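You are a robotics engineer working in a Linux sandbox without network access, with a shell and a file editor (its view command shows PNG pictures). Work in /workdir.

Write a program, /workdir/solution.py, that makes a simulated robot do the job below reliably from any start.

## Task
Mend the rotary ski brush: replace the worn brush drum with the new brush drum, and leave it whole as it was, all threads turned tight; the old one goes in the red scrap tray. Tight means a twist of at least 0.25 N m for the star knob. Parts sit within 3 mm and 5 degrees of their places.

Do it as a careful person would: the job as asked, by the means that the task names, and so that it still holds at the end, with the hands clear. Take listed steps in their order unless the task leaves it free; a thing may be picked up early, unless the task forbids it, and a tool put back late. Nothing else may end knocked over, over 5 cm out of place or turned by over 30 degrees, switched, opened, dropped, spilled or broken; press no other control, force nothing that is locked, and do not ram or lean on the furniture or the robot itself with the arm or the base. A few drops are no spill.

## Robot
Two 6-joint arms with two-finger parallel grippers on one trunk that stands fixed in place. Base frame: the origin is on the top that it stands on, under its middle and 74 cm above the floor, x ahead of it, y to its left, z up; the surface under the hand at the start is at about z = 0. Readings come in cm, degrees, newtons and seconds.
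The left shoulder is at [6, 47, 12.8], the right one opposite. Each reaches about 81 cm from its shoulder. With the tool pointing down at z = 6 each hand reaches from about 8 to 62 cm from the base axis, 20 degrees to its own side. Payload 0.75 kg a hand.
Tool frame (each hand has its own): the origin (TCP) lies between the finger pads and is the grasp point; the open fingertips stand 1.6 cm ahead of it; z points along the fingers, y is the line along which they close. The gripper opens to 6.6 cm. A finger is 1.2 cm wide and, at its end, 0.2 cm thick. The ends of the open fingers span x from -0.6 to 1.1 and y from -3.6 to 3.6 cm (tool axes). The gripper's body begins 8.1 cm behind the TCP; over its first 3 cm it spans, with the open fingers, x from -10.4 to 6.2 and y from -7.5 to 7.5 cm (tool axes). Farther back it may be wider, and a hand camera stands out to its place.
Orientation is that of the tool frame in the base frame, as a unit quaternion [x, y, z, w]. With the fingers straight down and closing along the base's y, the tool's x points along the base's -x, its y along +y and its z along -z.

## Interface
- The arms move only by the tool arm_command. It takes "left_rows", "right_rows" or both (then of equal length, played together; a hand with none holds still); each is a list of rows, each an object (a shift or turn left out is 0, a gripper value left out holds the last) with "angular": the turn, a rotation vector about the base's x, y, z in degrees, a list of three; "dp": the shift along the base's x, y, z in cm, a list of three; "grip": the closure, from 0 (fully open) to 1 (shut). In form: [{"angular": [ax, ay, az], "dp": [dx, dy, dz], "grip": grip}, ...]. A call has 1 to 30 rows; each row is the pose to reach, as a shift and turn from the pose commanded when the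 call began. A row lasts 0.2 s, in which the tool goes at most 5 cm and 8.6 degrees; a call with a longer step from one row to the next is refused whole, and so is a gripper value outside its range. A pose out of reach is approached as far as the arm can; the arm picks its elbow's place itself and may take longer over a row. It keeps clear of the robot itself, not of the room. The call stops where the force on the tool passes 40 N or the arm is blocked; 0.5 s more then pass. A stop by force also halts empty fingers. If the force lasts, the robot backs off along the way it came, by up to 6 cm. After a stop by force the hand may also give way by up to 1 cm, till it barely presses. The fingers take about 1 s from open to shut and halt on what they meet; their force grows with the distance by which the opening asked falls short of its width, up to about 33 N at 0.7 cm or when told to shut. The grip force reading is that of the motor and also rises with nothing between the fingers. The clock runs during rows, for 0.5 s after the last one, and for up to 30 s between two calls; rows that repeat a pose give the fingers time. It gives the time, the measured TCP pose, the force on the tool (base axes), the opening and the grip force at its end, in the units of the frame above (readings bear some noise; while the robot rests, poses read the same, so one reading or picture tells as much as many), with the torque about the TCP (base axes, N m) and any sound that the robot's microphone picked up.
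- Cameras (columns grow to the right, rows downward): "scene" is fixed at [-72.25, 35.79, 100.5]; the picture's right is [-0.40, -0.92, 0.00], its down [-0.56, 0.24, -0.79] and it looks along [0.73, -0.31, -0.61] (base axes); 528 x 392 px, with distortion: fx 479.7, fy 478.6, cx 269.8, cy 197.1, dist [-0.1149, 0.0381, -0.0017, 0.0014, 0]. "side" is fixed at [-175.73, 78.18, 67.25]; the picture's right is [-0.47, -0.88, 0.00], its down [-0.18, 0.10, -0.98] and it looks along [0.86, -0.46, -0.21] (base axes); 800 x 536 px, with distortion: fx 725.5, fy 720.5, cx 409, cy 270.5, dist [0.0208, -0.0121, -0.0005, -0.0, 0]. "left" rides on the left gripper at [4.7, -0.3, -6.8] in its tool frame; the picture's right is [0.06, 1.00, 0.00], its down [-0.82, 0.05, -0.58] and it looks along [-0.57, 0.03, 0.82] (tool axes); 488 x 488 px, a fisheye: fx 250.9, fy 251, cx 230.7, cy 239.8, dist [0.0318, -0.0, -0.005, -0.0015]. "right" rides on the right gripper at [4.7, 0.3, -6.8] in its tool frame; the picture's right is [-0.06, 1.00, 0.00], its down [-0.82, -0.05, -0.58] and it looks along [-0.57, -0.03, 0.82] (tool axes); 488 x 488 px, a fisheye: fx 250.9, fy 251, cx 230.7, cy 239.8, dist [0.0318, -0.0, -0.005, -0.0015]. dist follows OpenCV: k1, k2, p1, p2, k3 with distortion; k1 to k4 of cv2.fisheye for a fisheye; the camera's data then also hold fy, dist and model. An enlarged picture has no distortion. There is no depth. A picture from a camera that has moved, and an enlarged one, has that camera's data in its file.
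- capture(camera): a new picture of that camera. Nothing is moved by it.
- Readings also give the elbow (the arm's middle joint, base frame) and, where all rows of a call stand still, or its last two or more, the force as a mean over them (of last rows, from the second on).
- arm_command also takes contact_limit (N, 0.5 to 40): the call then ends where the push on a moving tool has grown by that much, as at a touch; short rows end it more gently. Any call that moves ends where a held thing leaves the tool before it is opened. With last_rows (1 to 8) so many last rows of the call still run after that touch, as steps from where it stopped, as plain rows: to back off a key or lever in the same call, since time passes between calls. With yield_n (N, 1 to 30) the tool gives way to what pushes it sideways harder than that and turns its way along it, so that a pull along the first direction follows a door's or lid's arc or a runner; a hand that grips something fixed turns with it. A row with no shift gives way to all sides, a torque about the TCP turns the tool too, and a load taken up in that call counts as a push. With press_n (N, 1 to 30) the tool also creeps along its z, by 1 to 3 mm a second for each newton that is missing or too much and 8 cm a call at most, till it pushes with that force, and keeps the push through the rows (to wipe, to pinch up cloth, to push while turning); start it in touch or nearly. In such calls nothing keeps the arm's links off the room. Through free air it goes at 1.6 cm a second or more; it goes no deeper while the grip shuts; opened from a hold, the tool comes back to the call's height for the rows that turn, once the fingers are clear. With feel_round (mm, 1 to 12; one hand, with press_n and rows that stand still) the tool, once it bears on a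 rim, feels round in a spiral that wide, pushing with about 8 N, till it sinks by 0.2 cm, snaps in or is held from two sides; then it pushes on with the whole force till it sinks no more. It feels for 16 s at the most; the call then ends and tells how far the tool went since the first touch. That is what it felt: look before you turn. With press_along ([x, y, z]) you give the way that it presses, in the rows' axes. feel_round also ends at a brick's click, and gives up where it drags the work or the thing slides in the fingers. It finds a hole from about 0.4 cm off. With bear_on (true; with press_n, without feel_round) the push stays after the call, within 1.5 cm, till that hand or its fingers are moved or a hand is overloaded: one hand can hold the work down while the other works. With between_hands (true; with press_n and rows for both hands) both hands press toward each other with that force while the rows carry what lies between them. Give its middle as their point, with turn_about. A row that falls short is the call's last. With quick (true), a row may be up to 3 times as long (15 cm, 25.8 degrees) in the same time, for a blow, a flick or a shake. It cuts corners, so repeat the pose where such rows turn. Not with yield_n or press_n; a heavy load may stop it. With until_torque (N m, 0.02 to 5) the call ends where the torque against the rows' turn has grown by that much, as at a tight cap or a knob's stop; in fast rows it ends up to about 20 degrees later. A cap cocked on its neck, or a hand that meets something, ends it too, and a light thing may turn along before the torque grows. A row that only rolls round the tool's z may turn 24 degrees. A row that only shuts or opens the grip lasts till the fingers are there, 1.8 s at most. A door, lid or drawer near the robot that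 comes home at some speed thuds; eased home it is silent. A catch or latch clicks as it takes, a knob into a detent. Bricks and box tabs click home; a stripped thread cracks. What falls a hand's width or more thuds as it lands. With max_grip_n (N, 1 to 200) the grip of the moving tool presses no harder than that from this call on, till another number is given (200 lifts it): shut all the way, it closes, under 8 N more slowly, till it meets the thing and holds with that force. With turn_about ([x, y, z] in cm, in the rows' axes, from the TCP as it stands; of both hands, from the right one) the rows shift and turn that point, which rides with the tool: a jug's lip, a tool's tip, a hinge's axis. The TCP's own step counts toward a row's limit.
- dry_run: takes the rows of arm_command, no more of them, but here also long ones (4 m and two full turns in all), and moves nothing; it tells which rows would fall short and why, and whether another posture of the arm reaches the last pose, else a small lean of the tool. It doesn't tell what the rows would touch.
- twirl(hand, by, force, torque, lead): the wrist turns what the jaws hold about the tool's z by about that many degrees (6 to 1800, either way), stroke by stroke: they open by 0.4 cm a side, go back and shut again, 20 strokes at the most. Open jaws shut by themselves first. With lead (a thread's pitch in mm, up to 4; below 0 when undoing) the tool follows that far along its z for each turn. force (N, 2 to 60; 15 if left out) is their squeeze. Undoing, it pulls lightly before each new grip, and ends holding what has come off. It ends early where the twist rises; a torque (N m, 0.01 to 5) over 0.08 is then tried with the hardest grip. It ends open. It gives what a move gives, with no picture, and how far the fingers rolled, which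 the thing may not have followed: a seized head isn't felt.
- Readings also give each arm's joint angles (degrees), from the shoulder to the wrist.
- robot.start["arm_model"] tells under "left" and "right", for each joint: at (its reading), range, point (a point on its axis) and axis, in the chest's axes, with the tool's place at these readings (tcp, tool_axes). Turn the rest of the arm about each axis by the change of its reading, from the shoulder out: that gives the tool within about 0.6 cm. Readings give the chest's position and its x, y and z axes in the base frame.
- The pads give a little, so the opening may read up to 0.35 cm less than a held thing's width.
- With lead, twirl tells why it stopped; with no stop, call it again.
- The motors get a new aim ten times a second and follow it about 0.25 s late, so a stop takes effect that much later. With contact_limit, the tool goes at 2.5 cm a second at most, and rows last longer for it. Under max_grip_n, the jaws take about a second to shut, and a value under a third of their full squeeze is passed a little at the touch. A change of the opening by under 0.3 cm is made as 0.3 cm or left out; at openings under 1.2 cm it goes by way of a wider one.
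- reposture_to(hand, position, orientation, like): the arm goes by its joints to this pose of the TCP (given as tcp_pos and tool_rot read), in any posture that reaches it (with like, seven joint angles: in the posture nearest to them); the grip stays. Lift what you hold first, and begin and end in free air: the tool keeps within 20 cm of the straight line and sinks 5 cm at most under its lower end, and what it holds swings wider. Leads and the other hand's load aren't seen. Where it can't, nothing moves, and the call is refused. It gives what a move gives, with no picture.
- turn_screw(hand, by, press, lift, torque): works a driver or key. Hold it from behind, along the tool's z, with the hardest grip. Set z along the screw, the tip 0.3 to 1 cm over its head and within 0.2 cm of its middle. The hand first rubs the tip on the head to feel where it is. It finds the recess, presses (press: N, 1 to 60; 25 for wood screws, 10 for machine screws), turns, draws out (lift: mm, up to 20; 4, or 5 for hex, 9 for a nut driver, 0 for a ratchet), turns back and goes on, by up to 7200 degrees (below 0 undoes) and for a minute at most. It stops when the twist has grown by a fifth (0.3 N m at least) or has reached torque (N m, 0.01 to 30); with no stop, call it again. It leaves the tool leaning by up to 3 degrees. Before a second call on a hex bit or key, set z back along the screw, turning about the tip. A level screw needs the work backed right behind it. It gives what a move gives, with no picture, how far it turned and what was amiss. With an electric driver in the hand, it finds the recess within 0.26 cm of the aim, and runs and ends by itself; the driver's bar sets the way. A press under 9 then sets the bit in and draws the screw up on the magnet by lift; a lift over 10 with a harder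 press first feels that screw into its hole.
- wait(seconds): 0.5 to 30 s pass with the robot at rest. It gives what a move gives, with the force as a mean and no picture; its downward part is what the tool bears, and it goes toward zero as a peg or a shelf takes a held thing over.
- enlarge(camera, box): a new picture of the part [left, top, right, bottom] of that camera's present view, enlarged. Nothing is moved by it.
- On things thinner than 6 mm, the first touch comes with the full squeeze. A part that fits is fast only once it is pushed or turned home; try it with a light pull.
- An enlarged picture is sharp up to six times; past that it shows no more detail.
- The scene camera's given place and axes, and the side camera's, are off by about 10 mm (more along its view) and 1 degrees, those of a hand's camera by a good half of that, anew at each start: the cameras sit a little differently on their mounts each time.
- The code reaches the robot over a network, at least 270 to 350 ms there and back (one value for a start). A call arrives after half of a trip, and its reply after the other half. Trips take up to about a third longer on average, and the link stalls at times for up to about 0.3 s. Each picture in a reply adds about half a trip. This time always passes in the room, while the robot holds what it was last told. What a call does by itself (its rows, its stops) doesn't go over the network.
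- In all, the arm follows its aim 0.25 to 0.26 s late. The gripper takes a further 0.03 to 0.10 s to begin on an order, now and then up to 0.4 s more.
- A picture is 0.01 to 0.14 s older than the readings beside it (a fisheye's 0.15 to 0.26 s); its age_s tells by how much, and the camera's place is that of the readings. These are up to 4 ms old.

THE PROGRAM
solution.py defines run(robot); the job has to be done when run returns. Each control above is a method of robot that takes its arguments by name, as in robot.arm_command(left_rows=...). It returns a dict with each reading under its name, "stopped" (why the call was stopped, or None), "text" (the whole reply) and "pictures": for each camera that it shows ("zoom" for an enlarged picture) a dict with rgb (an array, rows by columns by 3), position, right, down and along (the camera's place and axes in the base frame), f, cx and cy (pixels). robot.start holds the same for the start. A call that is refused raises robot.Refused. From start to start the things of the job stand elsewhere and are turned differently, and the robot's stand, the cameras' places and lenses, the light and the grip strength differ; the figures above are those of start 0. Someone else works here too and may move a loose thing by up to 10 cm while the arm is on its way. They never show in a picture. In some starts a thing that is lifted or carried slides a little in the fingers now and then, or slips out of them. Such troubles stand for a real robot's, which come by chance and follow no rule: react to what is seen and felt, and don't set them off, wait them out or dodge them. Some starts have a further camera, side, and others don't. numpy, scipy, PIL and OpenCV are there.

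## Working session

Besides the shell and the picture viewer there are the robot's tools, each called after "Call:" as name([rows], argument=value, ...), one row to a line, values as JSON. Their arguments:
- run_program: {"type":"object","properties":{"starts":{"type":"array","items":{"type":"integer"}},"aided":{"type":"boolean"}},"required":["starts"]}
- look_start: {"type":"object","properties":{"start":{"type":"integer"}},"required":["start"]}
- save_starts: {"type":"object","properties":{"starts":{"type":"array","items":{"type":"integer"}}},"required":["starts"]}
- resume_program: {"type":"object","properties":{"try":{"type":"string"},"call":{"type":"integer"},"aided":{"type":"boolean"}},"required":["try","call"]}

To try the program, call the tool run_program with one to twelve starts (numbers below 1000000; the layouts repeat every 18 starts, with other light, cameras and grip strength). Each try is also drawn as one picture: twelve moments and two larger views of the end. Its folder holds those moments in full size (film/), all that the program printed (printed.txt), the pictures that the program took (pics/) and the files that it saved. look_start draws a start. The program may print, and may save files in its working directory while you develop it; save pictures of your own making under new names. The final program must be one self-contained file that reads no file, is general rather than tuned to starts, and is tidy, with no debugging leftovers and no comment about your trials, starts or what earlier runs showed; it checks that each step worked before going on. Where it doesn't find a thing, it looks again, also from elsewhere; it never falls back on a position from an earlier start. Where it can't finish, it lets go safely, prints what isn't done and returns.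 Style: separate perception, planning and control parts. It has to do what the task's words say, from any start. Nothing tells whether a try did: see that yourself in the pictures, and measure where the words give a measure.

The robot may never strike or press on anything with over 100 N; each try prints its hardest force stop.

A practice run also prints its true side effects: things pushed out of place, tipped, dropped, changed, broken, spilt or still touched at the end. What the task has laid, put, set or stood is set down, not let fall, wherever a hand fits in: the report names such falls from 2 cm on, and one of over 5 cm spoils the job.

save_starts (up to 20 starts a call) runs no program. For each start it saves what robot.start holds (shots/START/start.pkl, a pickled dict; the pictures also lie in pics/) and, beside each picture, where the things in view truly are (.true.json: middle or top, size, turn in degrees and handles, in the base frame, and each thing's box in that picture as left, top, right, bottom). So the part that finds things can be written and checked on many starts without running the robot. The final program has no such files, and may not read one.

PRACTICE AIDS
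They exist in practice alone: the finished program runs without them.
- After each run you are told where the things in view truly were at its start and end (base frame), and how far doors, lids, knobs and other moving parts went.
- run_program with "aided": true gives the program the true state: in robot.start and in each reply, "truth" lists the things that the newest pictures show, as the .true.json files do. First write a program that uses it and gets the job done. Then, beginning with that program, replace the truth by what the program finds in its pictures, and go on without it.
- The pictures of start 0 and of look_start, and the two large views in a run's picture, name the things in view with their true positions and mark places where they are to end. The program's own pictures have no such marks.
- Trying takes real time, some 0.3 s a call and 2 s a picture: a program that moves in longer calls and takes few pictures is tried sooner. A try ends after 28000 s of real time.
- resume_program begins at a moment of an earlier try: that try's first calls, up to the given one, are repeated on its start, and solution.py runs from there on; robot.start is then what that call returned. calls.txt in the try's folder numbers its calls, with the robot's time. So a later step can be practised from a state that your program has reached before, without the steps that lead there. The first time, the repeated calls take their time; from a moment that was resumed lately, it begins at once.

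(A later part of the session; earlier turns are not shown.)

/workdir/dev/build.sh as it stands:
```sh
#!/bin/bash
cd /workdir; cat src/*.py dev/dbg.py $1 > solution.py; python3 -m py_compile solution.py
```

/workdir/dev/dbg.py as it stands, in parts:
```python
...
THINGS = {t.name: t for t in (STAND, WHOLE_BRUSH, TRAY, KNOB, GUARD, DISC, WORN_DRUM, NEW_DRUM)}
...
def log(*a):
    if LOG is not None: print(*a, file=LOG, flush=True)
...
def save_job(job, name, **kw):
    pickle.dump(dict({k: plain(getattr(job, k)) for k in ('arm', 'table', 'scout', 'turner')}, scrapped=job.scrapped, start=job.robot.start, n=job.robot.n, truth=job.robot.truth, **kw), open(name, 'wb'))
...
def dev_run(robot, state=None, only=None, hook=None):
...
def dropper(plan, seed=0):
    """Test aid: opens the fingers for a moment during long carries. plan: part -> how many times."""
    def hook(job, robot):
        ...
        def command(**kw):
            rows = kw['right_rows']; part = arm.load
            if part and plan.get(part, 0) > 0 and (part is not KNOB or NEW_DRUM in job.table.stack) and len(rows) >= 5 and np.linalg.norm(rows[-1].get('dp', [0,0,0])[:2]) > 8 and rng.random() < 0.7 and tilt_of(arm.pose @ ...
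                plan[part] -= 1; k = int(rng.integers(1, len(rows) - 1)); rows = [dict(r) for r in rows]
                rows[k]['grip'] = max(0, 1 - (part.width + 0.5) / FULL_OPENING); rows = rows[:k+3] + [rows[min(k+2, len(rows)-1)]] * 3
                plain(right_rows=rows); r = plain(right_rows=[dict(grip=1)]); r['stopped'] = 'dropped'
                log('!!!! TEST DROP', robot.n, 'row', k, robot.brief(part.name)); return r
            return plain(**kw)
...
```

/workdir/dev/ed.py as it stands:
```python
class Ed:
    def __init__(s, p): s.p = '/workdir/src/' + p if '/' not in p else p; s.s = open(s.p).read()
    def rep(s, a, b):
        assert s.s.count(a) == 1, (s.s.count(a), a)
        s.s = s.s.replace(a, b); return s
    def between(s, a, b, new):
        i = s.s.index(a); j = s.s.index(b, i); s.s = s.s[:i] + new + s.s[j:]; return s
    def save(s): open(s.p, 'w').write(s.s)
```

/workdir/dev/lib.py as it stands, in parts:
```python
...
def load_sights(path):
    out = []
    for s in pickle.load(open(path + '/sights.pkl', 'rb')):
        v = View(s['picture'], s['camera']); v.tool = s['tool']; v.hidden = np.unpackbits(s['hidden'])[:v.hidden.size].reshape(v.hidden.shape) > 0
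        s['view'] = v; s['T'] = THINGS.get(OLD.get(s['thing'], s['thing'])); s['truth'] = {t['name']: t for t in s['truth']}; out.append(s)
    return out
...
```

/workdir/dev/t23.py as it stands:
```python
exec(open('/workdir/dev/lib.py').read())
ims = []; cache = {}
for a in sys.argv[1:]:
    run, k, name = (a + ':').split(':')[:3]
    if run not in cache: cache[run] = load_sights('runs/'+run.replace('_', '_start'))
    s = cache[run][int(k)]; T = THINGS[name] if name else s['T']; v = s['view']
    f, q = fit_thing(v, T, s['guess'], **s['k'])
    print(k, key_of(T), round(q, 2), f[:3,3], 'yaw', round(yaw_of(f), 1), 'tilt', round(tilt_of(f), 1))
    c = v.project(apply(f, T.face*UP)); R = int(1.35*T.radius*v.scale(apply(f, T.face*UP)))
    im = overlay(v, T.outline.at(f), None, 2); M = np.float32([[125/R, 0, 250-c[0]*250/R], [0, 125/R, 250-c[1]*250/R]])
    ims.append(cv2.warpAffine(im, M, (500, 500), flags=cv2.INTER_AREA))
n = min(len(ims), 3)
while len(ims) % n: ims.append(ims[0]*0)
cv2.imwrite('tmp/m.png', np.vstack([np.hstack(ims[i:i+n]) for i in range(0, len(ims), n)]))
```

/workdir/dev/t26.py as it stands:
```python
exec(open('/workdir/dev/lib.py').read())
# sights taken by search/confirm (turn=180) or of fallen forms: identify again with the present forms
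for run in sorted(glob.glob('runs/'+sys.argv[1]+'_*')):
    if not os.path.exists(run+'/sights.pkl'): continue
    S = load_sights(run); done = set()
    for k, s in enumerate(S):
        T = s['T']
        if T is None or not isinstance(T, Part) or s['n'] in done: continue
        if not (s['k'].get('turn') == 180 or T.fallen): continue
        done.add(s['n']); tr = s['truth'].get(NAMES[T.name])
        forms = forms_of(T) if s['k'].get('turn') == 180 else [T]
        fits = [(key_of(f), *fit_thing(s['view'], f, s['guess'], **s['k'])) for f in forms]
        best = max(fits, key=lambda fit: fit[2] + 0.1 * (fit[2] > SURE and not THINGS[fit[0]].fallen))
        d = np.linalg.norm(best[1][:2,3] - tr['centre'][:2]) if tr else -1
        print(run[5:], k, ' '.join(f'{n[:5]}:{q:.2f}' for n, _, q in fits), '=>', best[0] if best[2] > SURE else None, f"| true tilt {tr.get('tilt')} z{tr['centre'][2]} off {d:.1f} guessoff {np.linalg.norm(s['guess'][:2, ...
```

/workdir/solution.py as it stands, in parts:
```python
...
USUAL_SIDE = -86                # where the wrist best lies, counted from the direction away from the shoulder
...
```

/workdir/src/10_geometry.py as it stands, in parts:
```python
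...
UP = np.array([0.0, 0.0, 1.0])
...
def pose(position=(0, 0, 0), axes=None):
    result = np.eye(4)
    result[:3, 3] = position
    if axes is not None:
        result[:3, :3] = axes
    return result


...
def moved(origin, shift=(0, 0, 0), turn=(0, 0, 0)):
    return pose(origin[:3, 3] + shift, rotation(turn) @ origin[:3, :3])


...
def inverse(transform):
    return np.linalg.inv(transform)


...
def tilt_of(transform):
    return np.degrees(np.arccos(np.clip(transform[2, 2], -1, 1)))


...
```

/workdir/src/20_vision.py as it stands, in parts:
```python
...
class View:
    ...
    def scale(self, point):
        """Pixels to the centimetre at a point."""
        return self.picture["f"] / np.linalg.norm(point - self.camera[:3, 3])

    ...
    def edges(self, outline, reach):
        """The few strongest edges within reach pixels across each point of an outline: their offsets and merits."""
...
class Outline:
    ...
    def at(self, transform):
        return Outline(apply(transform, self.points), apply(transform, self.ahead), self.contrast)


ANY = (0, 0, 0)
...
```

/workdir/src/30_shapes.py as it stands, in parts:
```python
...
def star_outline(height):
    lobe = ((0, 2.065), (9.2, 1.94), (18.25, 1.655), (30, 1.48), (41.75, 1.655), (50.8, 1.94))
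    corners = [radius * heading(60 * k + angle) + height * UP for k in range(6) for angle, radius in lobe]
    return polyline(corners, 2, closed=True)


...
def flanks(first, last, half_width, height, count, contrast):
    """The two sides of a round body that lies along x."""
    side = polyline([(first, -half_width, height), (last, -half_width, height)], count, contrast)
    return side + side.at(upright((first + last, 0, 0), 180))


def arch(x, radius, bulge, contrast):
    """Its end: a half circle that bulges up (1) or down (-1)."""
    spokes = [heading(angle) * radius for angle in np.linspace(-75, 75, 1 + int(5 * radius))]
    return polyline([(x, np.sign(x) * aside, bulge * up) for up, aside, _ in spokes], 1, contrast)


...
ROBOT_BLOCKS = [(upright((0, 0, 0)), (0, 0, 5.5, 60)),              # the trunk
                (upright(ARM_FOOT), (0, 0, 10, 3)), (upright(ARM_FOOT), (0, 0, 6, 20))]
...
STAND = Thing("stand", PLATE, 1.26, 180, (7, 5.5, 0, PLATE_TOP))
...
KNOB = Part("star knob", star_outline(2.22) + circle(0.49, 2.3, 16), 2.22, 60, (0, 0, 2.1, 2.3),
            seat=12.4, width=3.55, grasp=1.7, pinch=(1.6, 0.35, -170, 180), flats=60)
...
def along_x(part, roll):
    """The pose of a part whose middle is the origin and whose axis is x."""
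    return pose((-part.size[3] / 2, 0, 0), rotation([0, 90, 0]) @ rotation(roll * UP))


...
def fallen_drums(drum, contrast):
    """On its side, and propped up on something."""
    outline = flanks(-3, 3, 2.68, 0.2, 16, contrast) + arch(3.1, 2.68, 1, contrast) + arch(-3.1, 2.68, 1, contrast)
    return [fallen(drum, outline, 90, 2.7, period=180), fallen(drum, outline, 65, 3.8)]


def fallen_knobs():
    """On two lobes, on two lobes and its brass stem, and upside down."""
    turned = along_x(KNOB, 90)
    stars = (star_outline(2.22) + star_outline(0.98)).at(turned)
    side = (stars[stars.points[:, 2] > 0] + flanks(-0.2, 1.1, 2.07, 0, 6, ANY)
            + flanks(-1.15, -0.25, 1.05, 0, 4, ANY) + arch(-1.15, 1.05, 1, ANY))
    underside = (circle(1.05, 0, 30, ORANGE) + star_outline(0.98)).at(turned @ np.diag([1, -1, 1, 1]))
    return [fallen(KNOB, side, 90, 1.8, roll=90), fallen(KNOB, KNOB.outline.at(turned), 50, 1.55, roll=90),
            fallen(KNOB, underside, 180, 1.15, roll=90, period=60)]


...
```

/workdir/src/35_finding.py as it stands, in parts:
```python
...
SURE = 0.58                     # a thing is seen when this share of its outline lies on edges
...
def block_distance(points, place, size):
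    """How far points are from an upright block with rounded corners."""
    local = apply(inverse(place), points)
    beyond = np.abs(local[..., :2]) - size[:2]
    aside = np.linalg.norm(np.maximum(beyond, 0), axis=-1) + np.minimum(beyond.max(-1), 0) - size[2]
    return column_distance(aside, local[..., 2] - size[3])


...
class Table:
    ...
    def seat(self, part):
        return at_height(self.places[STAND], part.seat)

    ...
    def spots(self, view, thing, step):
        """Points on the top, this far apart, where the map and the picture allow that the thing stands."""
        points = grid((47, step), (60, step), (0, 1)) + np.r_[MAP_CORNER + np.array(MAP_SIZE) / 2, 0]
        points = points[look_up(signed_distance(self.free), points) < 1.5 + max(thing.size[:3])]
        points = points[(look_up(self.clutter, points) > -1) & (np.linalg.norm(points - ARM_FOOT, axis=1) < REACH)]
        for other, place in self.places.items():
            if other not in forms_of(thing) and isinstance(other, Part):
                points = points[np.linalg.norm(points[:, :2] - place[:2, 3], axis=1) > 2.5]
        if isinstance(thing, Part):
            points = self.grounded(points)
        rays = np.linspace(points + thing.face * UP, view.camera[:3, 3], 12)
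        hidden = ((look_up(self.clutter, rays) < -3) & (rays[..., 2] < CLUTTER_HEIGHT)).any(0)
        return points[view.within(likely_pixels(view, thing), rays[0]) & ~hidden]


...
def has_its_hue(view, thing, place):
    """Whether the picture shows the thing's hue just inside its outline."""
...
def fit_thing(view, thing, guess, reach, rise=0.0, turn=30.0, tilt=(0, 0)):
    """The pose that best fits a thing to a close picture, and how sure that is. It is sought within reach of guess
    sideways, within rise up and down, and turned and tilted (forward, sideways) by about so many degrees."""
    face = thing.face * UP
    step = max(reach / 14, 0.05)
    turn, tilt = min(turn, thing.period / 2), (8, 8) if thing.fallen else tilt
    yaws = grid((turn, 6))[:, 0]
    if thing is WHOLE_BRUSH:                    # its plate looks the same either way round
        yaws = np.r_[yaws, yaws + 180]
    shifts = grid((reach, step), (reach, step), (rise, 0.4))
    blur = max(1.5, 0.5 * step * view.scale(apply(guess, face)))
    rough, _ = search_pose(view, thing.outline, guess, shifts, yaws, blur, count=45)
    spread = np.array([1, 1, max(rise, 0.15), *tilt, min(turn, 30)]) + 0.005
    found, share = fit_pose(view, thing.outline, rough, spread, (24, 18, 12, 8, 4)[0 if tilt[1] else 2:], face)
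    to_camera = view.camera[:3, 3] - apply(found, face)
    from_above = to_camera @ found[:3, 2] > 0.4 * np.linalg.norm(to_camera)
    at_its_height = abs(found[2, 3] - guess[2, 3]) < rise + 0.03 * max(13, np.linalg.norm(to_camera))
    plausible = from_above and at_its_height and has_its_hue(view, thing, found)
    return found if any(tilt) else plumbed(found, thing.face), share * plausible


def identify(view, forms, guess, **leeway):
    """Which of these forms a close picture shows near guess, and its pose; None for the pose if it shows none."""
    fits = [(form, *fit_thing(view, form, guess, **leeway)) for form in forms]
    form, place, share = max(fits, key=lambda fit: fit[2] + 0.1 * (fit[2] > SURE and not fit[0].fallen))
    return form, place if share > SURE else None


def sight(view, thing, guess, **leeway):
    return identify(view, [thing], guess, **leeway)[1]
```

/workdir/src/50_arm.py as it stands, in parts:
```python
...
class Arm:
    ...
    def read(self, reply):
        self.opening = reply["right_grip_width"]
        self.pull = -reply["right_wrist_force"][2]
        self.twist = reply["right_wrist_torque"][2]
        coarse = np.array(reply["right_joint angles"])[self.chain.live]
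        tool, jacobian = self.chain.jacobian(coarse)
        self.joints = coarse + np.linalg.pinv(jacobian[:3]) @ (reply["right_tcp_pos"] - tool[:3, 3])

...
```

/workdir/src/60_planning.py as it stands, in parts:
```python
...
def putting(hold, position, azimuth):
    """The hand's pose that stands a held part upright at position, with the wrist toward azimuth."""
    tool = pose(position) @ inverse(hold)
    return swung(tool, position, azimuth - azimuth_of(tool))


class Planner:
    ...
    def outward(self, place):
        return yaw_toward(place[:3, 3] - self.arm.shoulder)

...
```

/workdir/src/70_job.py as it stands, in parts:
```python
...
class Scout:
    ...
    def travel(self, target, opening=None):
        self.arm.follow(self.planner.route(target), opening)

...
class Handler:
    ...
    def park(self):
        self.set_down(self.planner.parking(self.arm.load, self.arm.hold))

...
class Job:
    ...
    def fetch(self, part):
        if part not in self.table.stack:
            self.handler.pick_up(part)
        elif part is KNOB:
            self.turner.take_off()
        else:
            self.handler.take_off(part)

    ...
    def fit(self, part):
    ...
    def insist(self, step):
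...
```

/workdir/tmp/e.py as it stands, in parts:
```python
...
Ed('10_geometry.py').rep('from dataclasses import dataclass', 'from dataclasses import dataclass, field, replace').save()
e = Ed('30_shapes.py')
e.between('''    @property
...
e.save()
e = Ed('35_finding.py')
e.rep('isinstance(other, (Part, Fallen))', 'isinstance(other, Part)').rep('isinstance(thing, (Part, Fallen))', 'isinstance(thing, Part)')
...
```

View /workdir/tmp/m.png

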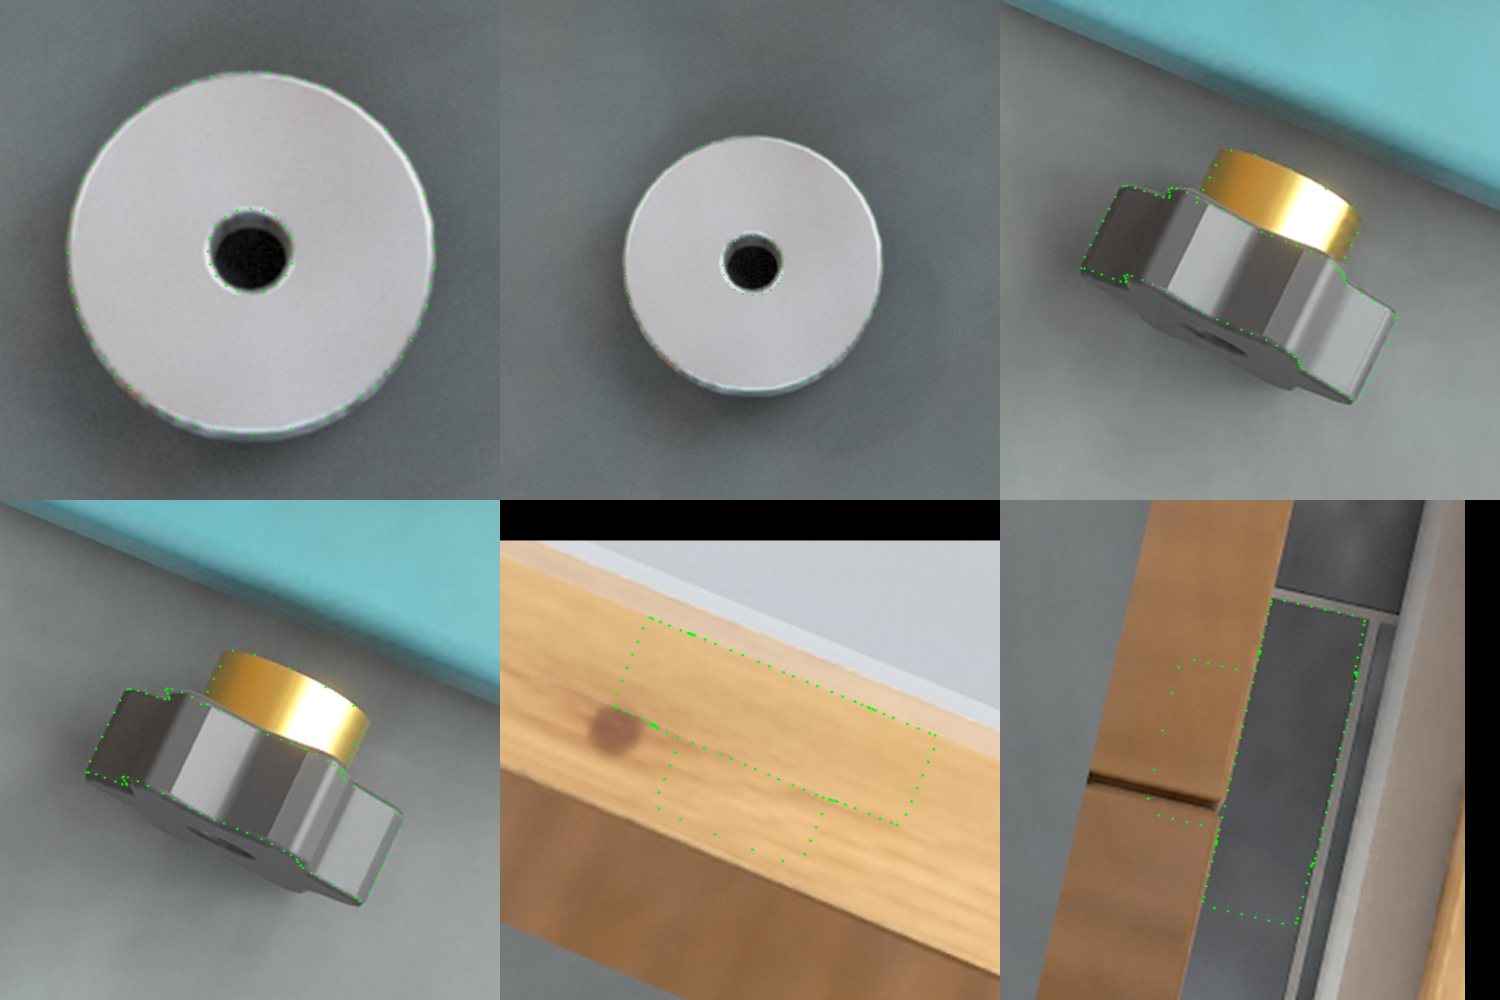

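```bash
cd /workdir && cat > dev/t27.py <<'EOF'
exec(open('/workdir/dev/lib.py').read())
S = load_sights('runs/036_start108'); K = THINGS['Kside']
def segs(r=1.05, under=0.98, top=2.22):
    turned = along_x(KNOB, 90); out = {}
    for n, h in (('top', top), ('under', under)):
        st = star_outline(h).at(turned); out[n] = st[st.points[:, 2] > 0]
    out['tips'] = flanks(-0.2, 1.1, 2.07, 0, 6, ANY); out['stem'] = flanks(-1.15, -0.25, r, 0, 6, ANY); out['arch'] = arch(-1.15, r, 1, ANY)
    for n, (a, R) in dict(crest=(30, 2.065), sh_in=(11.75, 1.655), sh_out=(48.25, 1.655), valley=(0, 1.48)).items():
        out[n] = flanks(-0.1, 1.0, R*np.sin(np.radians(a)), R*np.cos(np.radians(a)), 6, ANY)
    return out
for k in (98, 115, 127, 141, 154, 120, 156):
    s = S[k]; v = s['view']; f, q = fit_thing(v, K, s['guess'], **s['k']); txt = f'{k} {q:.2f} '
    for n, o in segs().items():
        laid = o.at(f @ pose(1.8*UP)); off, mer = v.edges(laid, 8); best = (mer*(np.abs(off) < 6)).argmax(1); o1 = off[np.arange(len(off)), best]
        txt += f'{n} {(mer*(np.abs(off)<1.3)).max(1).mean():.2f}/{np.median(o1)/v.scale(f[:3,3])*10:+.1f} '
    print(txt, round(v.scale(f[:3,3])))
EOF
python3 dev/t27.py
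```

```text
98 0.68 top 0.85/-0.1 under 0.59/+0.2 tips 0.51/-0.3 stem 0.36/-0.1 arch 0.99/-0.0 crest 0.50/-0.4 sh_in 0.02/+0.4 sh_out 0.11/+0.8 valley 0.99/-0.0  45
115 0.61 top 0.61/-0.1 under 0.57/+0.1 tips 1.00/-0.0 stem 0.11/+0.4 arch 1.00/-0.0 crest 0.08/+0.4 sh_in 0.02/-0.1 sh_out 0.02/-0.7 valley 0.11/-0.0  44
127 0.70 top 0.87/-0.1 under 0.64/+0.1 tips 0.51/-0.3 stem 0.42/+0.0 arch 1.00/-0.0 crest 0.50/-0.4 sh_in 0.05/+0.1 sh_out 0.42/+0.3 valley 0.99/+0.0  45
141 0.62 top 0.72/-0.1 under 0.66/+0.0 tips 0.51/-0.6 stem 0.06/-0.2 arch 0.80/-0.0 crest 0.05/+0.5 sh_in 0.03/+0.2 sh_out 0.05/+0.2 valley 0.00/-0.0  46
154 0.70 top 0.85/-0.1 under 0.65/+0.2 tips 0.51/-0.3 stem 0.40/-0.1 arch 1.00/-0.1 crest 0.50/-0.4 sh_in 0.02/+0.2 sh_out 0.07/+0.3 valley 0.99/+0.0  45
120 0.64 top 0.98/-0.0 under 0.71/-0.0 tips 0.02/-0.0 stem 0.07/+0.4 arch 0.10/-0.7 crest 0.01/+0.4 sh_in 0.03/-0.0 sh_out 0.01/-0.4 valley 0.03/-0.0  38
156 0.74 top 0.81/-0.2 under 1.00/-0.0 tips 0.53/+1.4 stem 0.02/-0.0 arch 0.11/-0.1 crest 0.04/+0.5 sh_in 0.10/-0.0 sh_out 0.06/+0.4 valley 0.05/+0.0  41
```

```bash
cd /workdir && python3 - <<'EOF'
import sys; sys.path.insert(0, 'dev')
from ed import Ed
Ed('30_shapes.py').rep('def arch(x, radius, bulge, contrast):', 'def arch(x, radius, bulge, contrast, density=1):').rep(
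 'for up, aside, _ in spokes], 1, contrast)', 'for up, aside, _ in spokes], density, contrast)').rep(
'''    side = (stars[stars.points[:, 2] > 0] + flanks(-0.2, 1.1, 2.07, 0, 6, ANY)
            + flanks(-1.15, -0.25, 1.05, 0, 4, ANY) + arch(-1.15, 1.05, 1, ANY))''',
'''    side = (stars[stars.points[:, 2] > 0][::3] + flanks(-0.1, 1.0, 2.05, 0, 6, ANY)
            + flanks(-1.1, -0.5, 1.05, 0.1, 4, ANY) + arch(-1.15, 1.05, 1, ANY, density=4))''').save()
Ed('35_finding.py').rep('fit[2] + 0.1 * (fit[2] > SURE', 'fit[2] + 0.25 * (fit[2] > SURE').rep(
 'plausible = from_above and at_its_height and has_its_hue(view, thing, found)',
 'plausible = from_above and at_its_height and tilt_of(found) < 20 and has_its_hue(view, thing, found)').save()
EOF
sed -i 's/fit\[2\] + 0.1 \*/fit[2] + 0.25 */' dev/t26.py
grep -n "tilt" src/70_job.py | head; (timeout 570 python3 dev/t26.py 035 > tmp/a.txt 2>&1 &) ; timeout 570 python3 dev/t26.py 036 > tmp/b.txt; sleep 3; cat tmp/a.txt tmp/b.txt | awk '!/=> None/ || /guessoff [0-3]\.[0-9]$/'
```

```text
42:        self.record(STAND, self.confirm([WHOLE_BRUSH], places[:3], reach=6, rise=1.6, turn=12, tilt=(5, 5))[1])
92:                seen = sight(view, WHOLE_BRUSH, brush, reach=3, rise=1.6, turn=6, tilt=(5, 5))
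179:        seen = sight(view, part, view.tool @ arm.hold, reach=0.8, rise=1.2, tilt=(5 * (part.face > 5), 0))
036_start108 23 dust :0.22 Gback:0.00 Gface:0.87 => Gface | true tilt 84 z2.4 off 0.7 guessoff 0.8
036_start108 27 Gface:0.78 => Gface | true tilt 84 z2.4 off 0.6 guessoff 0.7
036_start108 34 clamp:0.76 Dprop:0.00 => clamp disc | true tilt 0 z0.6 off 0.8 guessoff 0.8
036_start108 51 new d:0.94 Nside:0.16 Nprop:0.28 => new drum | true tilt 0 z3.5 off 1.0 guessoff 1.0
036_start108 67 dust :0.22 Gback:0.00 Gface:0.84 => Gface | true tilt 84 z2.4 off 0.5 guessoff 0.4
036_start108 71 Gface:0.86 => Gface | true tilt 84 z2.4 off 0.5 guessoff 0.5
036_start108 73 Gface:0.86 => Gface | true tilt 84 z2.4 off 0.5 guessoff 0.5
036_start108 75 Gface:0.86 => Gface | true tilt 84 z2.4 off 0.5 guessoff 0.4
036_start108 98 star :0.00 Kside:0.81 Ktip:0.26 Kinv:0.00 => Kside | true tilt 90 z1.8 off 0.6 guessoff 1.5
036_start108 115 star :0.20 Kside:0.85 Ktip:0.23 Kinv:0.00 => Kside | true tilt 90 z1.8 off 0.6 guessoff 1.5
036_start108 127 star :0.24 Kside:0.85 Ktip:0.24 Kinv:0.00 => Kside | true tilt 90 z1.8 off 0.6 guessoff 1.5
036_start108 134 star :0.21 Kside:0.59 Ktip:0.31 Kinv:0.00 => Kside | true tilt 90 z1.8 off 27.1 guessoff 27.2
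036_start108 141 star :0.24 Kside:0.81 Ktip:0.22 Kinv:0.00 => Kside | true tilt 90 z1.8 off 0.6 guessoff 2.2
```

```bash
cd /workdir && python3 - <<'EOF'
import sys; sys.path.insert(0, 'dev')
from ed import Ed
Ed('35_finding.py').between('def identify(', 'def sight(', '''def identify(view, forms, guess, **leeway):
    """Which of these forms a close picture shows near guess, and its pose, or None twice. A fall takes more proof."""
    fits = [(form, *fit_thing(view, form, guess, **leeway)) for form in forms]
    fits = [(share - 0.25 * form.fallen, form, place) for form, place, share in fits if share > SURE + 0.06 * form.fallen]
    return max(fits, key=lambda fit: fit[0], default=(0, None, None))[1:]


''').save()
EOF
sed -i 's/^for run in sorted(glob.glob(.*$/for run in sys.argv[1:]:\n    run = "runs\/" + run.replace("_", "_start")/; s/done.add(s\[.n.\]); tr = s\[.truth.\].get(NAMES\[T.name\])/&\n        if tr and np.linalg.norm(s["guess"][:2,3] - tr["centre"][:2]) > 5: continue/' dev/t26.py
ls runs | grep 036; (timeout 570 python3 dev/t26.py 036_109 036_110 > tmp/a.txt 2>&1 &) ; timeout 570 python3 dev/t26.py 036_111 036_112 036_113 > tmp/b.txt 2>&1; sleep 3; cat tmp/a.txt tmp/b.txt
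```

```text
036_start108
036_start109
036_start110
036_start111
036_start112
036_start116
036_start117
036_start118
036_start109 29 dust :0.19 Gback:0.90 Gface:0.53 => Gback | true tilt 90 z2.6 off 0.2 guessoff 0.9
036_start109 33 Gback:0.87 => Gback | true tilt 90 z2.6 off 0.9 guessoff 0.2
036_start110 24 dust :0.25 Gback:0.90 Gface:0.60 => Gback | true tilt 90 z2.6 off 1.0 guessoff 0.8
036_start110 28 Gback:0.91 => Gback | true tilt 90 z2.6 off 1.0 guessoff 0.7
036_start110 30 Gback:0.90 => Gback | true tilt 90 z2.6 off 1.0 guessoff 0.7
036_start110 32 Gback:0.94 => Gback | true tilt 90 z2.6 off 1.0 guessoff 0.7
036_start110 39 clamp:0.74 Dprop:0.82 => clamp disc | true tilt 0 z0.6 off 0.4 guessoff 0.3
036_start110 57 new d:0.00 Nside:0.59 Nprop:0.34 => Nside | true tilt 62 z4.3 off 0.7 guessoff 1.1
036_start110 67 new d:0.00 Nside:0.53 Nprop:0.86 => Nprop | true tilt 62 z4.3 off 0.6 guessoff 2.5
036_start110 91 new d:0.00 Nside:0.54 Nprop:0.84 => Nprop | true tilt 62 z4.3 off 0.8 guessoff 1.5
036_start110 94 Nside:0.58 => Nside | true tilt 62 z4.3 off 0.7 guessoff 0.4
036_start111 24 dust :0.21 Gback:0.52 Gface:0.86 => Gface | true tilt 84 z2.4 off 0.6 guessoff 0.5
036_start111 28 Gface:0.87 => Gface | true tilt 84 z2.4 off 0.7 guessoff 0.7
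036_start111 31 dust :0.21 Gback:0.52 Gface:0.84 => Gface | true tilt 84 z2.4 off 0.6 guessoff 1.0
036_start111 35 Gface:0.87 => Gface | true tilt 84 z2.4 off 0.7 guessoff 0.8
036_start111 46 worn :0.17 Wside:0.94 Wprop:0.55 => Wside | true tilt 90 z2.7 off 1.0 guessoff 1.2
036_start111 76 worn :0.22 Wside:0.44 Wprop:0.63 => Wprop | true tilt 90 z2.7 off 0.4 guessoff 3.8
036_start111 88 worn :0.28 Wside:0.57 Wprop:0.57 => None | true tilt 90 z2.7 off 1.1 guessoff 1.2
036_start112 31 clamp:0.80 Dprop:0.00 => clamp disc | true tilt 180 z0.6 off 1.5 guessoff 1.7
```

```bash
cd /workdir && python3 dev/t23.py 036_111:46:Wside 036_111:88:Wside 036_111:76:Wside 036_110:57:Nprop 036_110:67:Nprop 036_108:134:Kside
```

```text
46 Wside 0.94 [ 16.06 -10.72   0.16] yaw 48.3 tilt 0.3
88 Wside 0.57 [ 15.26 -10.81   0.56] yaw 138.3 tilt 3.5
76 Wside 0.44 [ 16.43 -11.88   1.05] yaw -42.8 tilt 5.8
57 Nprop 0.34 [ 31.87 -20.38   0.4 ] yaw 115.7 tilt 9.7
67 Nprop 0.86 [ 32.52 -20.53   0.76] yaw 112.2 tilt 4.7
134 Kside 0.59 [-1.55  1.6   0.33] yaw 89.0 tilt 6.1
```

View /workdir/tmp/m.png

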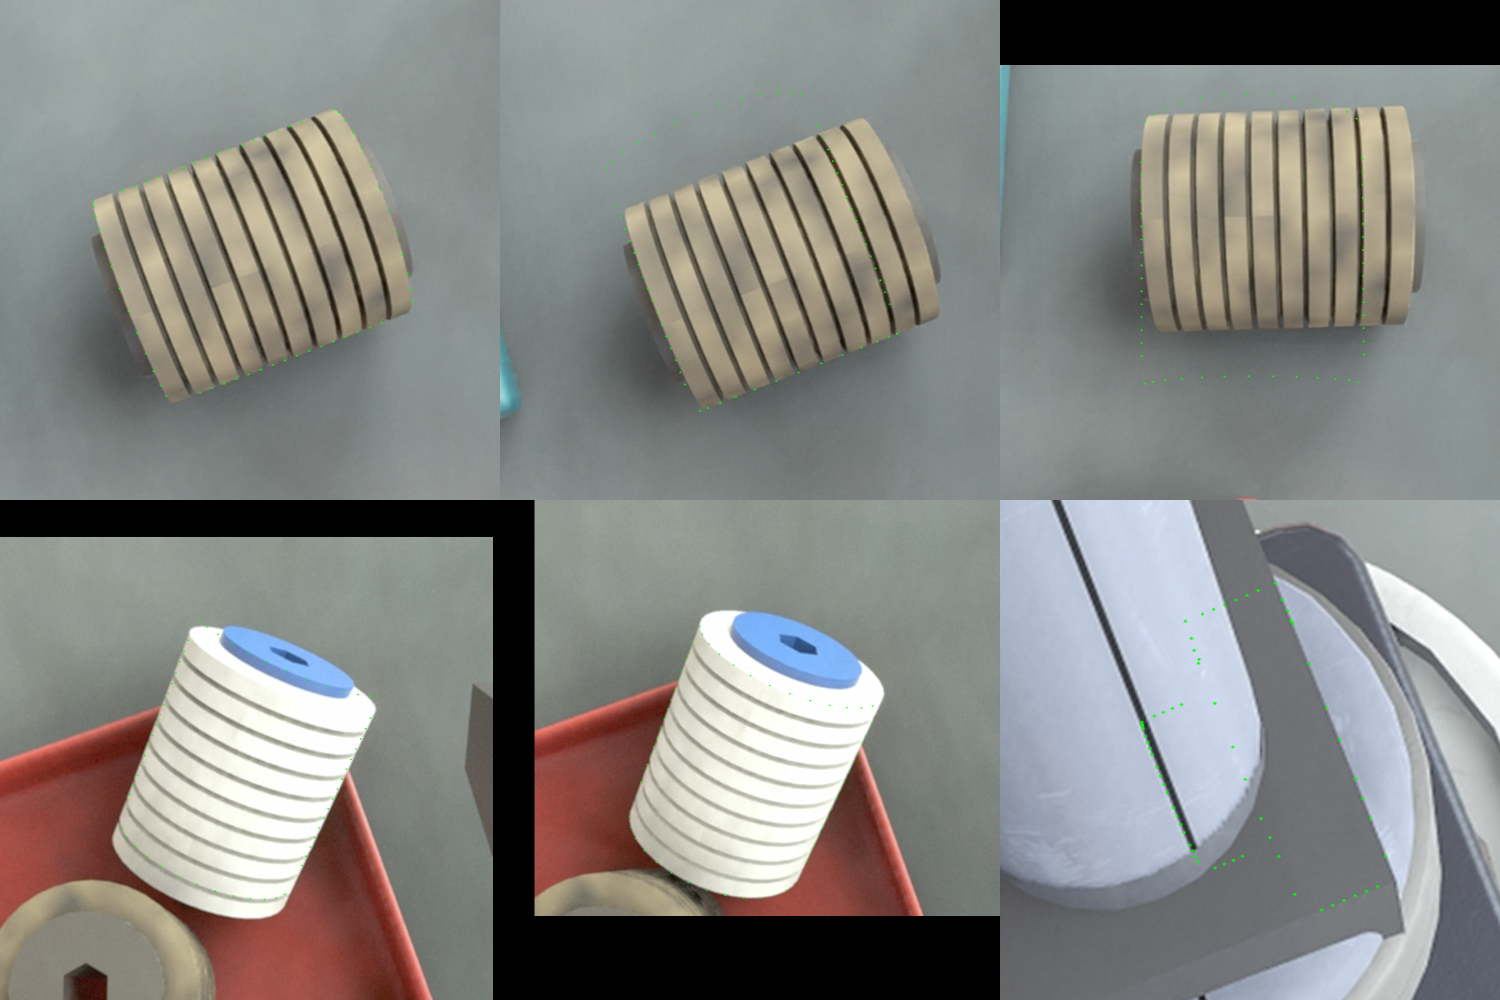

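```bash
cd /workdir && python3 - <<'EOF'
import sys; sys.path.insert(0, 'dev')
from ed import Ed
Ed('30_shapes.py').rep('''    outline = flanks(-3, 3, 2.68, 0.2, 16, contrast) + arch(3.1, 2.68, 1, contrast) + arch(-3.1, 2.68, 1, contrast)
''', '''    outline = flanks(-3, 3, 2.68, 0.2, 20, contrast)
    for side in (1, -1):
        outline += arch(3.1 * side, 2.68, 1, contrast) + arch(1.45 * side, 2.68, 1, ANY)        # an end, a groove
''').save()
Ed('35_finding.py').rep('''        for other, place in self.places.items():
            if other not in forms_of''', '''        points = points[np.all([block_distance(points, *block) > 0 for block in ROBOT_BLOCKS], 0)]
        for other, place in self.places.items():
            if other not in forms_of''').save()
EOF
python3 dev/t23.py 036_111:46:Wside 036_111:88:Wside 036_111:76:Wside 036_110:57:Nprop 036_110:67:Nprop 036_110:91:Nprop 037_135:41:Nside 037_135:44:Nside 036_111:88:Wprop 036_111:46:Wprop 037_135:41:Nprop 036_110:67:Nside
```

```text
46 Wside 0.62 [ 16.34 -10.3    0.18] yaw 48.4 tilt 1.7
88 Wside 0.63 [ 15.98 -10.67   0.17] yaw 48.4 tilt 2.5
76 Wside 0.0 [ 16.24 -11.87   2.11] yaw 48.3 tilt 3.5
57 Nprop 0.72 [ 32.34 -20.23   0.97] yaw 112.7 tilt 4.8
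67 Nprop 0.65 [ 32.28 -20.18   0.92] yaw 113.1 tilt 5.2
91 Nprop 0.66 [ 32.08 -19.74   1.12] yaw 113.3 tilt 5.4
41 Nside 0.36 [ 48.18 -31.75  -0.53] yaw 31.1 tilt 9.6
44 Nside 0.72 [ 48.39 -32.01  -0.1 ] yaw 31.3 tilt 2.7
88 Wprop 0.0 [ 14.17 -12.71  -0.55] yaw 49.1 tilt 24.9
46 Wprop 0.0 [ 18.   -10.25   1.4 ] yaw -125.1 tilt 27.5
41 Nprop 0.0 [ 49.72 -31.21  -0.71] yaw -150.3 tilt 25.0
67 Nside 0.0 [ 31.62 -18.83   2.17] yaw 111.4 tilt 27.5
```

```bash
cd /workdir && for x in 1.2 1.3 1.92; do sed -i -E "s/arch\([0-9.]+ \* side, 2.68, 1, ANY\)/arch($x * side, 2.68, 1, ANY)/" src/30_shapes.py; echo $x; python3 dev/t23.py 036_111:46:Wside 036_111:88:Wside 036_111:76:Wside 036_110:57:Nprop 036_110:67:Nprop 036_110:91:Nprop 037_135:41:Nside 037_135:44:Nside; done
```

```text
1.2
46 Wside 0.73 [ 15.18 -11.68   0.24] yaw 48.3 tilt 1.0
88 Wside 0.89 [ 16.   -10.68   0.2 ] yaw 48.3 tilt 2.1
76 Wside 0.81 [ 15.38 -10.9    0.35] yaw 48.4 tilt 11.0
57 Nprop 0.85 [ 32.21 -20.17   0.97] yaw 113.3 tilt 5.7
67 Nprop 0.87 [ 32.49 -20.6    0.7 ] yaw 112.7 tilt 4.5
91 Nprop 0.85 [ 32.33 -20.09   0.98] yaw 112.7 tilt 4.6
41 Nside 1.0 [ 48.35 -32.07   0.03] yaw 31.2 tilt 3.4
44 Nside 1.0 [ 48.37 -32.    -0.1 ] yaw 31.3 tilt 2.9
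1.3
46 Wside 0.76 [ 14.8  -11.23  -0.21] yaw 48.3 tilt 11.8
88 Wside 0.71 [ 15.78 -10.56  -0.22] yaw 48.3 tilt 6.3
76 Wside 0.64 [ 15.58 -10.92   0.38] yaw 48.3 tilt 7.7
57 Nprop 0.48 [ 31.86 -19.77   0.46] yaw 114.1 tilt 6.3
67 Nprop 0.84 [ 32.37 -19.99   1.08] yaw 111.9 tilt 3.9
91 Nprop 0.47 [ 32.85 -19.96   0.12] yaw 108.4 tilt 6.6
41 Nside 0.48 [ 48.74 -32.46  -0.37] yaw 31.2 tilt 9.8
44 Nside 1.0 [ 48.4  -32.01  -0.1 ] yaw 31.3 tilt 2.5
1.92
46 Wside 0.77 [ 14.91 -11.34  -0.1 ] yaw 48.3 tilt 8.9
88 Wside 0.8 [ 15.86 -10.46  -0.16] yaw 48.3 tilt 6.1
76 Wside 0.57 [ 15.29 -11.55  -0.11] yaw 48.2 tilt 2.7
57 Nprop 0.48 [ 32.57 -20.07   0.46] yaw 110.1 tilt 3.4
67 Nprop 0.85 [ 32.44 -20.54   0.7 ] yaw 112.7 tilt 5.8
91 Nprop 0.58 [ 31.97 -20.19   0.67] yaw 115.1 tilt 8.6
41 Nside 0.86 [ 48.32 -31.98  -0.32] yaw 31.1 tilt 4.3
44 Nside 0.8 [ 48.4  -32.02  -0.1 ] yaw 31.3 tilt 2.3
```

```bash
cd /workdir && sed -i -E "s/arch\([0-9.]+ \* side, 2.68, 1, ANY\)/arch(1.2 * side, 2.68, 1, ANY)/" src/30_shapes.py && sed -i 's/ and (part is not KNOB or NEW_DRUM in job.table.stack)//' dev/dbg.py && cat > dev/main_k.py <<'EOF'
def run(robot):
    global ATTEMPTS
    ATTEMPTS = 5
    def hook(job, robot):
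        dropper({KNOB: 3})(job, robot)
        steps = job.steps(); log('==== first')
        job.insist(steps[0][1]); save_job(job, 'state1.pkl', step=1); log(f'==== step 1 at call {robot.n}')
        print(job.insist(steps[1][1]))
        for _ in range(2):
            log('==== again')
            def again():
                job.fetch(KNOB); job.scout.travel(moved(job.table.seat(KNOB), 4 * UP) @ inverse(job.arm.hold) if False else putting(job.arm.hold, job.table.seat(KNOB)[:3, 3] + 4 * UP, job.planner.outward(job.table.places[STAND]) + USUAL_SIDE + 20)); job.handler.park()
            print(job.insist(again))
        print('done', robot.n, robot.t); raise SystemError
    dev_run(robot, hook=hook)
EOF
dev/build.sh dev/main_k.py
```

```text
(no output)
```

Call:
run_program(starts=[138,139,140,141,142,143], aided=true)

```text
start 138: the program ran to its end; ended at 667 s after 283 calls; force stops 0; side effects: none; picture: runs/038_start138/film.png
truly, at the start (base frame, cm): new brush drum middle [28.7, -13.3, 3.5], turned 94.0 degrees; clamp disc middle [10.6, -16.3, 10.4], turned -45.0 degrees; dust guard middle [11.5, -15.4, 7.8], turned -45.0 degrees; star knob middle [10.6, -16.3, 13.5], turned -45.0 degrees; worn brush drum middle [10.6, -16.3, 6.3], turned -45.0 degrees; scrap top [33.2, -28.0, 0.4], turned -155.0 degrees; red scrap tray middle [33.2, -28.0, 1.5], turned -155.0 degrees; brush stand middle [10.6, -16.3, 6.6], turned -45.0 degrees
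truly, at the end (base frame, cm): new brush drum middle [28.7, -13.3, 3.5], turned 94.0 degrees; clamp disc middle [10.6, -16.3, 10.4], turned -45.0 degrees; dust guard middle [11.5, -15.4, 7.8], turned -45.0 degrees; star knob middle [37.4, -44.7, 1.2], turned 37.0 degrees; worn brush drum middle [10.6, -16.3, 6.3], turned -45.0 degrees; scrap top [33.2, -28.0, 0.4], turned -155.0 degrees; red scrap tray middle [33.2, -28.0, 1.5], turned -155.0 degrees; brush stand middle [10.6, -16.3, 6.6], turned -45.0 degrees
True
True
Trouble: the star knob slipped out of the fingers
Trouble: the arm was stopped on its way
Trouble: the arm was stopped on its way
True
done 283 666.6
CRASH SystemError()

start 139: the program ran to its end; ended at 1292 s after 410 calls; force stops 0; side effects: none; picture: runs/038_start139/film.png
truly, at the start (base frame, cm): new brush drum middle [48.0, -27.9, 3.5], turned 111.0 degrees; clamp disc middle [10.6, -16.3, 10.4], turned -45.0 degrees; dust guard middle [11.5, -15.4, 7.8], turned -45.0 degrees; star knob middle [10.6, -16.3, 13.5], turned -45.0 degrees; worn brush drum middle [10.6, -16.3, 6.3], turned -45.0 degrees; scrap top [23.4, -30.3, 0.4], turned -27.0 degrees; red scrap tray middle [23.4, -30.3, 1.5], turned -27.0 degrees
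truly, at the end (base frame, cm): new brush drum middle [48.0, -27.9, 3.5], turned 111.0 degrees; clamp disc middle [10.6, -16.3, 10.4], turned -45.0 degrees; dust guard middle [11.5, -15.4, 7.8], turned -45.0 degrees; star knob middle [41.2, -38.2, 1.5], turned -122.0 degrees; worn brush drum middle [10.6, -16.3, 6.3], turned -45.0 degrees; scrap top [23.4, -30.2, 0.4], turned -27.0 degrees; brush stand middle [10.6, -16.3, 6.6], turned -45.0 degrees; red scrap tray middle [23.4, -30.2, 1.5], turned -27.0 degrees
True
Trouble: the star knob slipped out of the fingers
Trouble: the star knob slipped out of the fingers
Trouble: the star knob slipped out of the fingers
Trouble: the star knob is not to be seen
Trouble: the hand has no room to look
False
Trouble: the hand has no room to look
Trouble: the hand has no room to look
Trouble: the hand has no room to look
Trouble: the hand has no room to look
Trouble: the hand has no room to look
False
done 410 1291.4
CRASH SystemError()

start 140: the program ran to its end; ended at 797 s after 281 calls; force stops 0; side effects: none; picture: runs/038_start140/film.png
truly, at the start (base frame, cm): new brush drum middle [21.9, -6.1, 3.5], turned 61.0 degrees; clamp disc middle [10.6, -16.3, 10.4], turned -45.0 degrees; dust guard middle [11.5, -15.4, 7.8], turned -45.0 degrees; star knob middle [10.6, -16.3, 13.5], turned -45.0 degrees; worn brush drum middle [10.6, -16.3, 6.3], turned -45.0 degrees; scrap top [25.4, -32.7, 0.4], turned 122.0 degrees; red scrap tray middle [25.4, -32.7, 1.5], turned 122.0 degrees; brush stand middle [10.6, -16.3, 6.6], turned -45.0 degrees
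truly, at the end (base frame, cm): new brush drum middle [21.9, -6.1, 3.5], turned 61.0 degrees; clamp disc middle [10.6, -16.3, 10.4], turned -45.0 degrees; dust guard middle [11.5, -15.4, 7.8], turned -45.0 degrees; star knob middle [20.3, -23.1, 1.2], turned 157.0 degrees; worn brush drum middle [10.6, -16.2, 6.3], turned -45.0 degrees; scrap top [25.4, -32.8, 0.4], turned 122.0 degrees; brush stand middle [10.6, -16.2, 6.6], turned -45.0 degrees; red scrap tray middle [25.4, -32.8, 1.5], turned 122.0 degrees
True
Trouble: the star knob slipped out of the fingers
Trouble: the arm was stopped on its way
Trouble: the star knob has tipped
Trouble: the hand has no room to look
Trouble: the hand has no room to look
False
Trouble: the hand has no room to look
Trouble: the hand has no room to look
Trouble: the hand has no room to look
Trouble: the hand has no room to look
Trouble: the hand has no room to look
False
done 281 795.8
CRASH SystemError()

start 141: the program ran to its end; ended at 542 s after 228 calls; force stops 0; side effects: none; picture: runs/038_start141/film.png
truly, at the start (base frame, cm): new brush drum middle [33.0, -26.3, 3.5], turned -31.0 degrees; clamp disc middle [7.1, -12.7, 10.4], turned -45.0 degrees; dust guard middle [7.9, -11.9, 7.8], turned -45.0 degrees; star knob middle [7.1, -12.7, 13.5], turned -45.0 degrees; worn brush drum middle [7.1, -12.7, 6.3], turned -45.0 degrees; scrap top [20.5, -33.1, 0.4], turned -32.0 degrees; red scrap tray middle [20.5, -33.1, 1.5], turned -32.0 degrees; brush stand middle [7.1, -12.7, 6.6], turned -45.0 degrees; leaflet middle [39.1, 2.8, 13.3], turned -34.0 degrees
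truly, at the end (base frame, cm): new brush drum middle [33.0, -26.3, 3.5], turned -31.0 degrees; clamp disc middle [7.1, -12.7, 10.4], turned -45.0 degrees; dust guard middle [7.9, -11.9, 7.8], turned -45.0 degrees; star knob middle [10.2, -4.5, 1.2], turned -137.0 degrees; worn brush drum middle [7.1, -12.7, 6.3], turned -45.0 degrees; scrap top [20.5, -33.1, 0.4], turned -32.0 degrees; brush stand middle [7.1, -12.7, 6.6], turned -45.0 degrees; red scrap tray middle [20.5, -33.1, 1.5], turned -32.0 degrees; leaflet middle [39.1, 2.8, 13.3], turned -34.0 degrees
Trouble: the star knob slipped out of the fingers
Trouble: the hand has no room to look
Trouble: the hand has no room to look
Trouble: the hand has no room to look
Trouble: the hand has no room to look
False
Trouble: the hand has no room to look
Trouble: the hand has no room to look
Trouble: the hand has no room to look
Trouble: the hand has no room to look
Trouble: the hand has no room to look
False
Trouble: the hand has no room to look
Trouble: the hand has no room to look
Trouble: the hand has no room to look
Trouble: the hand has no room to look
Trouble: the hand has no room to look
False
done 228 541.2
CRASH SystemError()

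start 142: the program ran to its end; ended at 690 s after 249 calls; force stops 0; side effects: none; picture: runs/038_start142/film.png
truly, at the start (base frame, cm): new brush drum middle [6.1, -32.8, 3.5], turned -57.0 degrees; clamp disc middle [7.1, -12.7, 10.4], turned -45.0 degrees; dust guard middle [7.9, -11.9, 7.8], turned -45.0 degrees; star knob middle [7.1, -12.7, 13.5], turned -45.0 degrees; worn brush drum middle [7.1, -12.7, 6.3], turned -45.0 degrees; scrap top [26.9, -20.0, 0.4], turned -141.0 degrees; red scrap tray middle [26.9, -20.0, 1.5], turned -141.0 degrees
truly, at the end (base frame, cm): new brush drum middle [6.1, -32.8, 3.5], turned -57.0 degrees; clamp disc middle [7.1, -12.7, 10.4], turned -45.0 degrees; dust guard middle [7.9, -11.8, 7.8], turned -45.0 degrees; star knob middle [30.5, -26.8, 1.7], turned -148.0 degrees; worn brush drum middle [7.1, -12.7, 6.3], turned -45.0 degrees; scrap top [26.9, -20.0, 0.4], turned -141.0 degrees; brush stand middle [7.1, -12.7, 6.6], turned -45.0 degrees; red scrap tray middle [26.9, -20.0, 1.5], turned -141.0 degrees
Trouble: the star knob slipped out of the fingers
Trouble: the hand has no room to look
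Trouble: the hand has no room to look
Trouble: the hand has no room to look
Trouble: the hand has no room to look
False
Trouble: the hand has no room to look
Trouble: the hand has no room to look
Trouble: the hand has no room to look
Trouble: the hand has no room to look
Trouble: the hand has no room to look
False
Trouble: the hand has no room to look
Trouble: the hand has no room to look
Trouble: the hand has no room to look
Trouble: the hand has no room to look
Trouble: the hand has no room to look
False
done 249 689.5
CRASH SystemError()

start 143: the program ran to its end; ended at 1433 s after 486 calls; force stops 1, the hardest at 54 N; side effects: none; picture: runs/038_start143/film.png
truly, at the start (base frame, cm): new brush drum middle [27.2, -15.3, 3.5], turned 5.0 degrees; clamp disc middle [10.6, -16.3, 10.4], turned -45.0 degrees; dust guard middle [11.5, -15.4, 7.8], turned -45.0 degrees; star knob middle [10.6, -16.3, 13.5], turned -45.0 degrees; worn brush drum middle [10.6, -16.3, 6.3], turned -45.0 degrees; scrap top [27.0, -37.8, 0.4], turned 24.0 degrees; red scrap tray middle [27.0, -37.8, 1.5], turned 24.0 degrees
truly, at the end (base frame, cm): new brush drum middle [27.2, -15.3, 3.5], turned 5.0 degrees; clamp disc middle [10.6, -16.3, 10.4], turned -45.0 degrees; dust guard middle [11.5, -15.3, 7.8], turned -47.0 degrees; star knob middle [14.6, -21.2, 3.0], turned -176.0 degrees; worn brush drum middle [10.6, -16.3, 6.3], turned -45.0 degrees; scrap top [27.0, -37.8, 0.4], turned 24.0 degrees; brush stand middle [10.6, -16.3, 6.6], turned -45.0 degrees; leaflet middle [34.1, 1.6, 13.3], turned -41.0 degrees; red scrap tray middle [27.0, -37.8, 1.5], turned 24.0 degrees
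True
Trouble: the star knob slipped out of the fingers
Trouble: the arm was stopped on its way
Trouble: the star knob slipped out of the fingers
Trouble: the star knob slipped out of the fingers
Trouble: the hand has no room to look
False
Trouble: the hand has no room to look
Trouble: the hand has no room to look
Trouble: the hand has no room to look
Trouble: the hand has no room to look
Trouble: the hand has no room to look
False
done 486 1432.4
CRASH SystemError()
```

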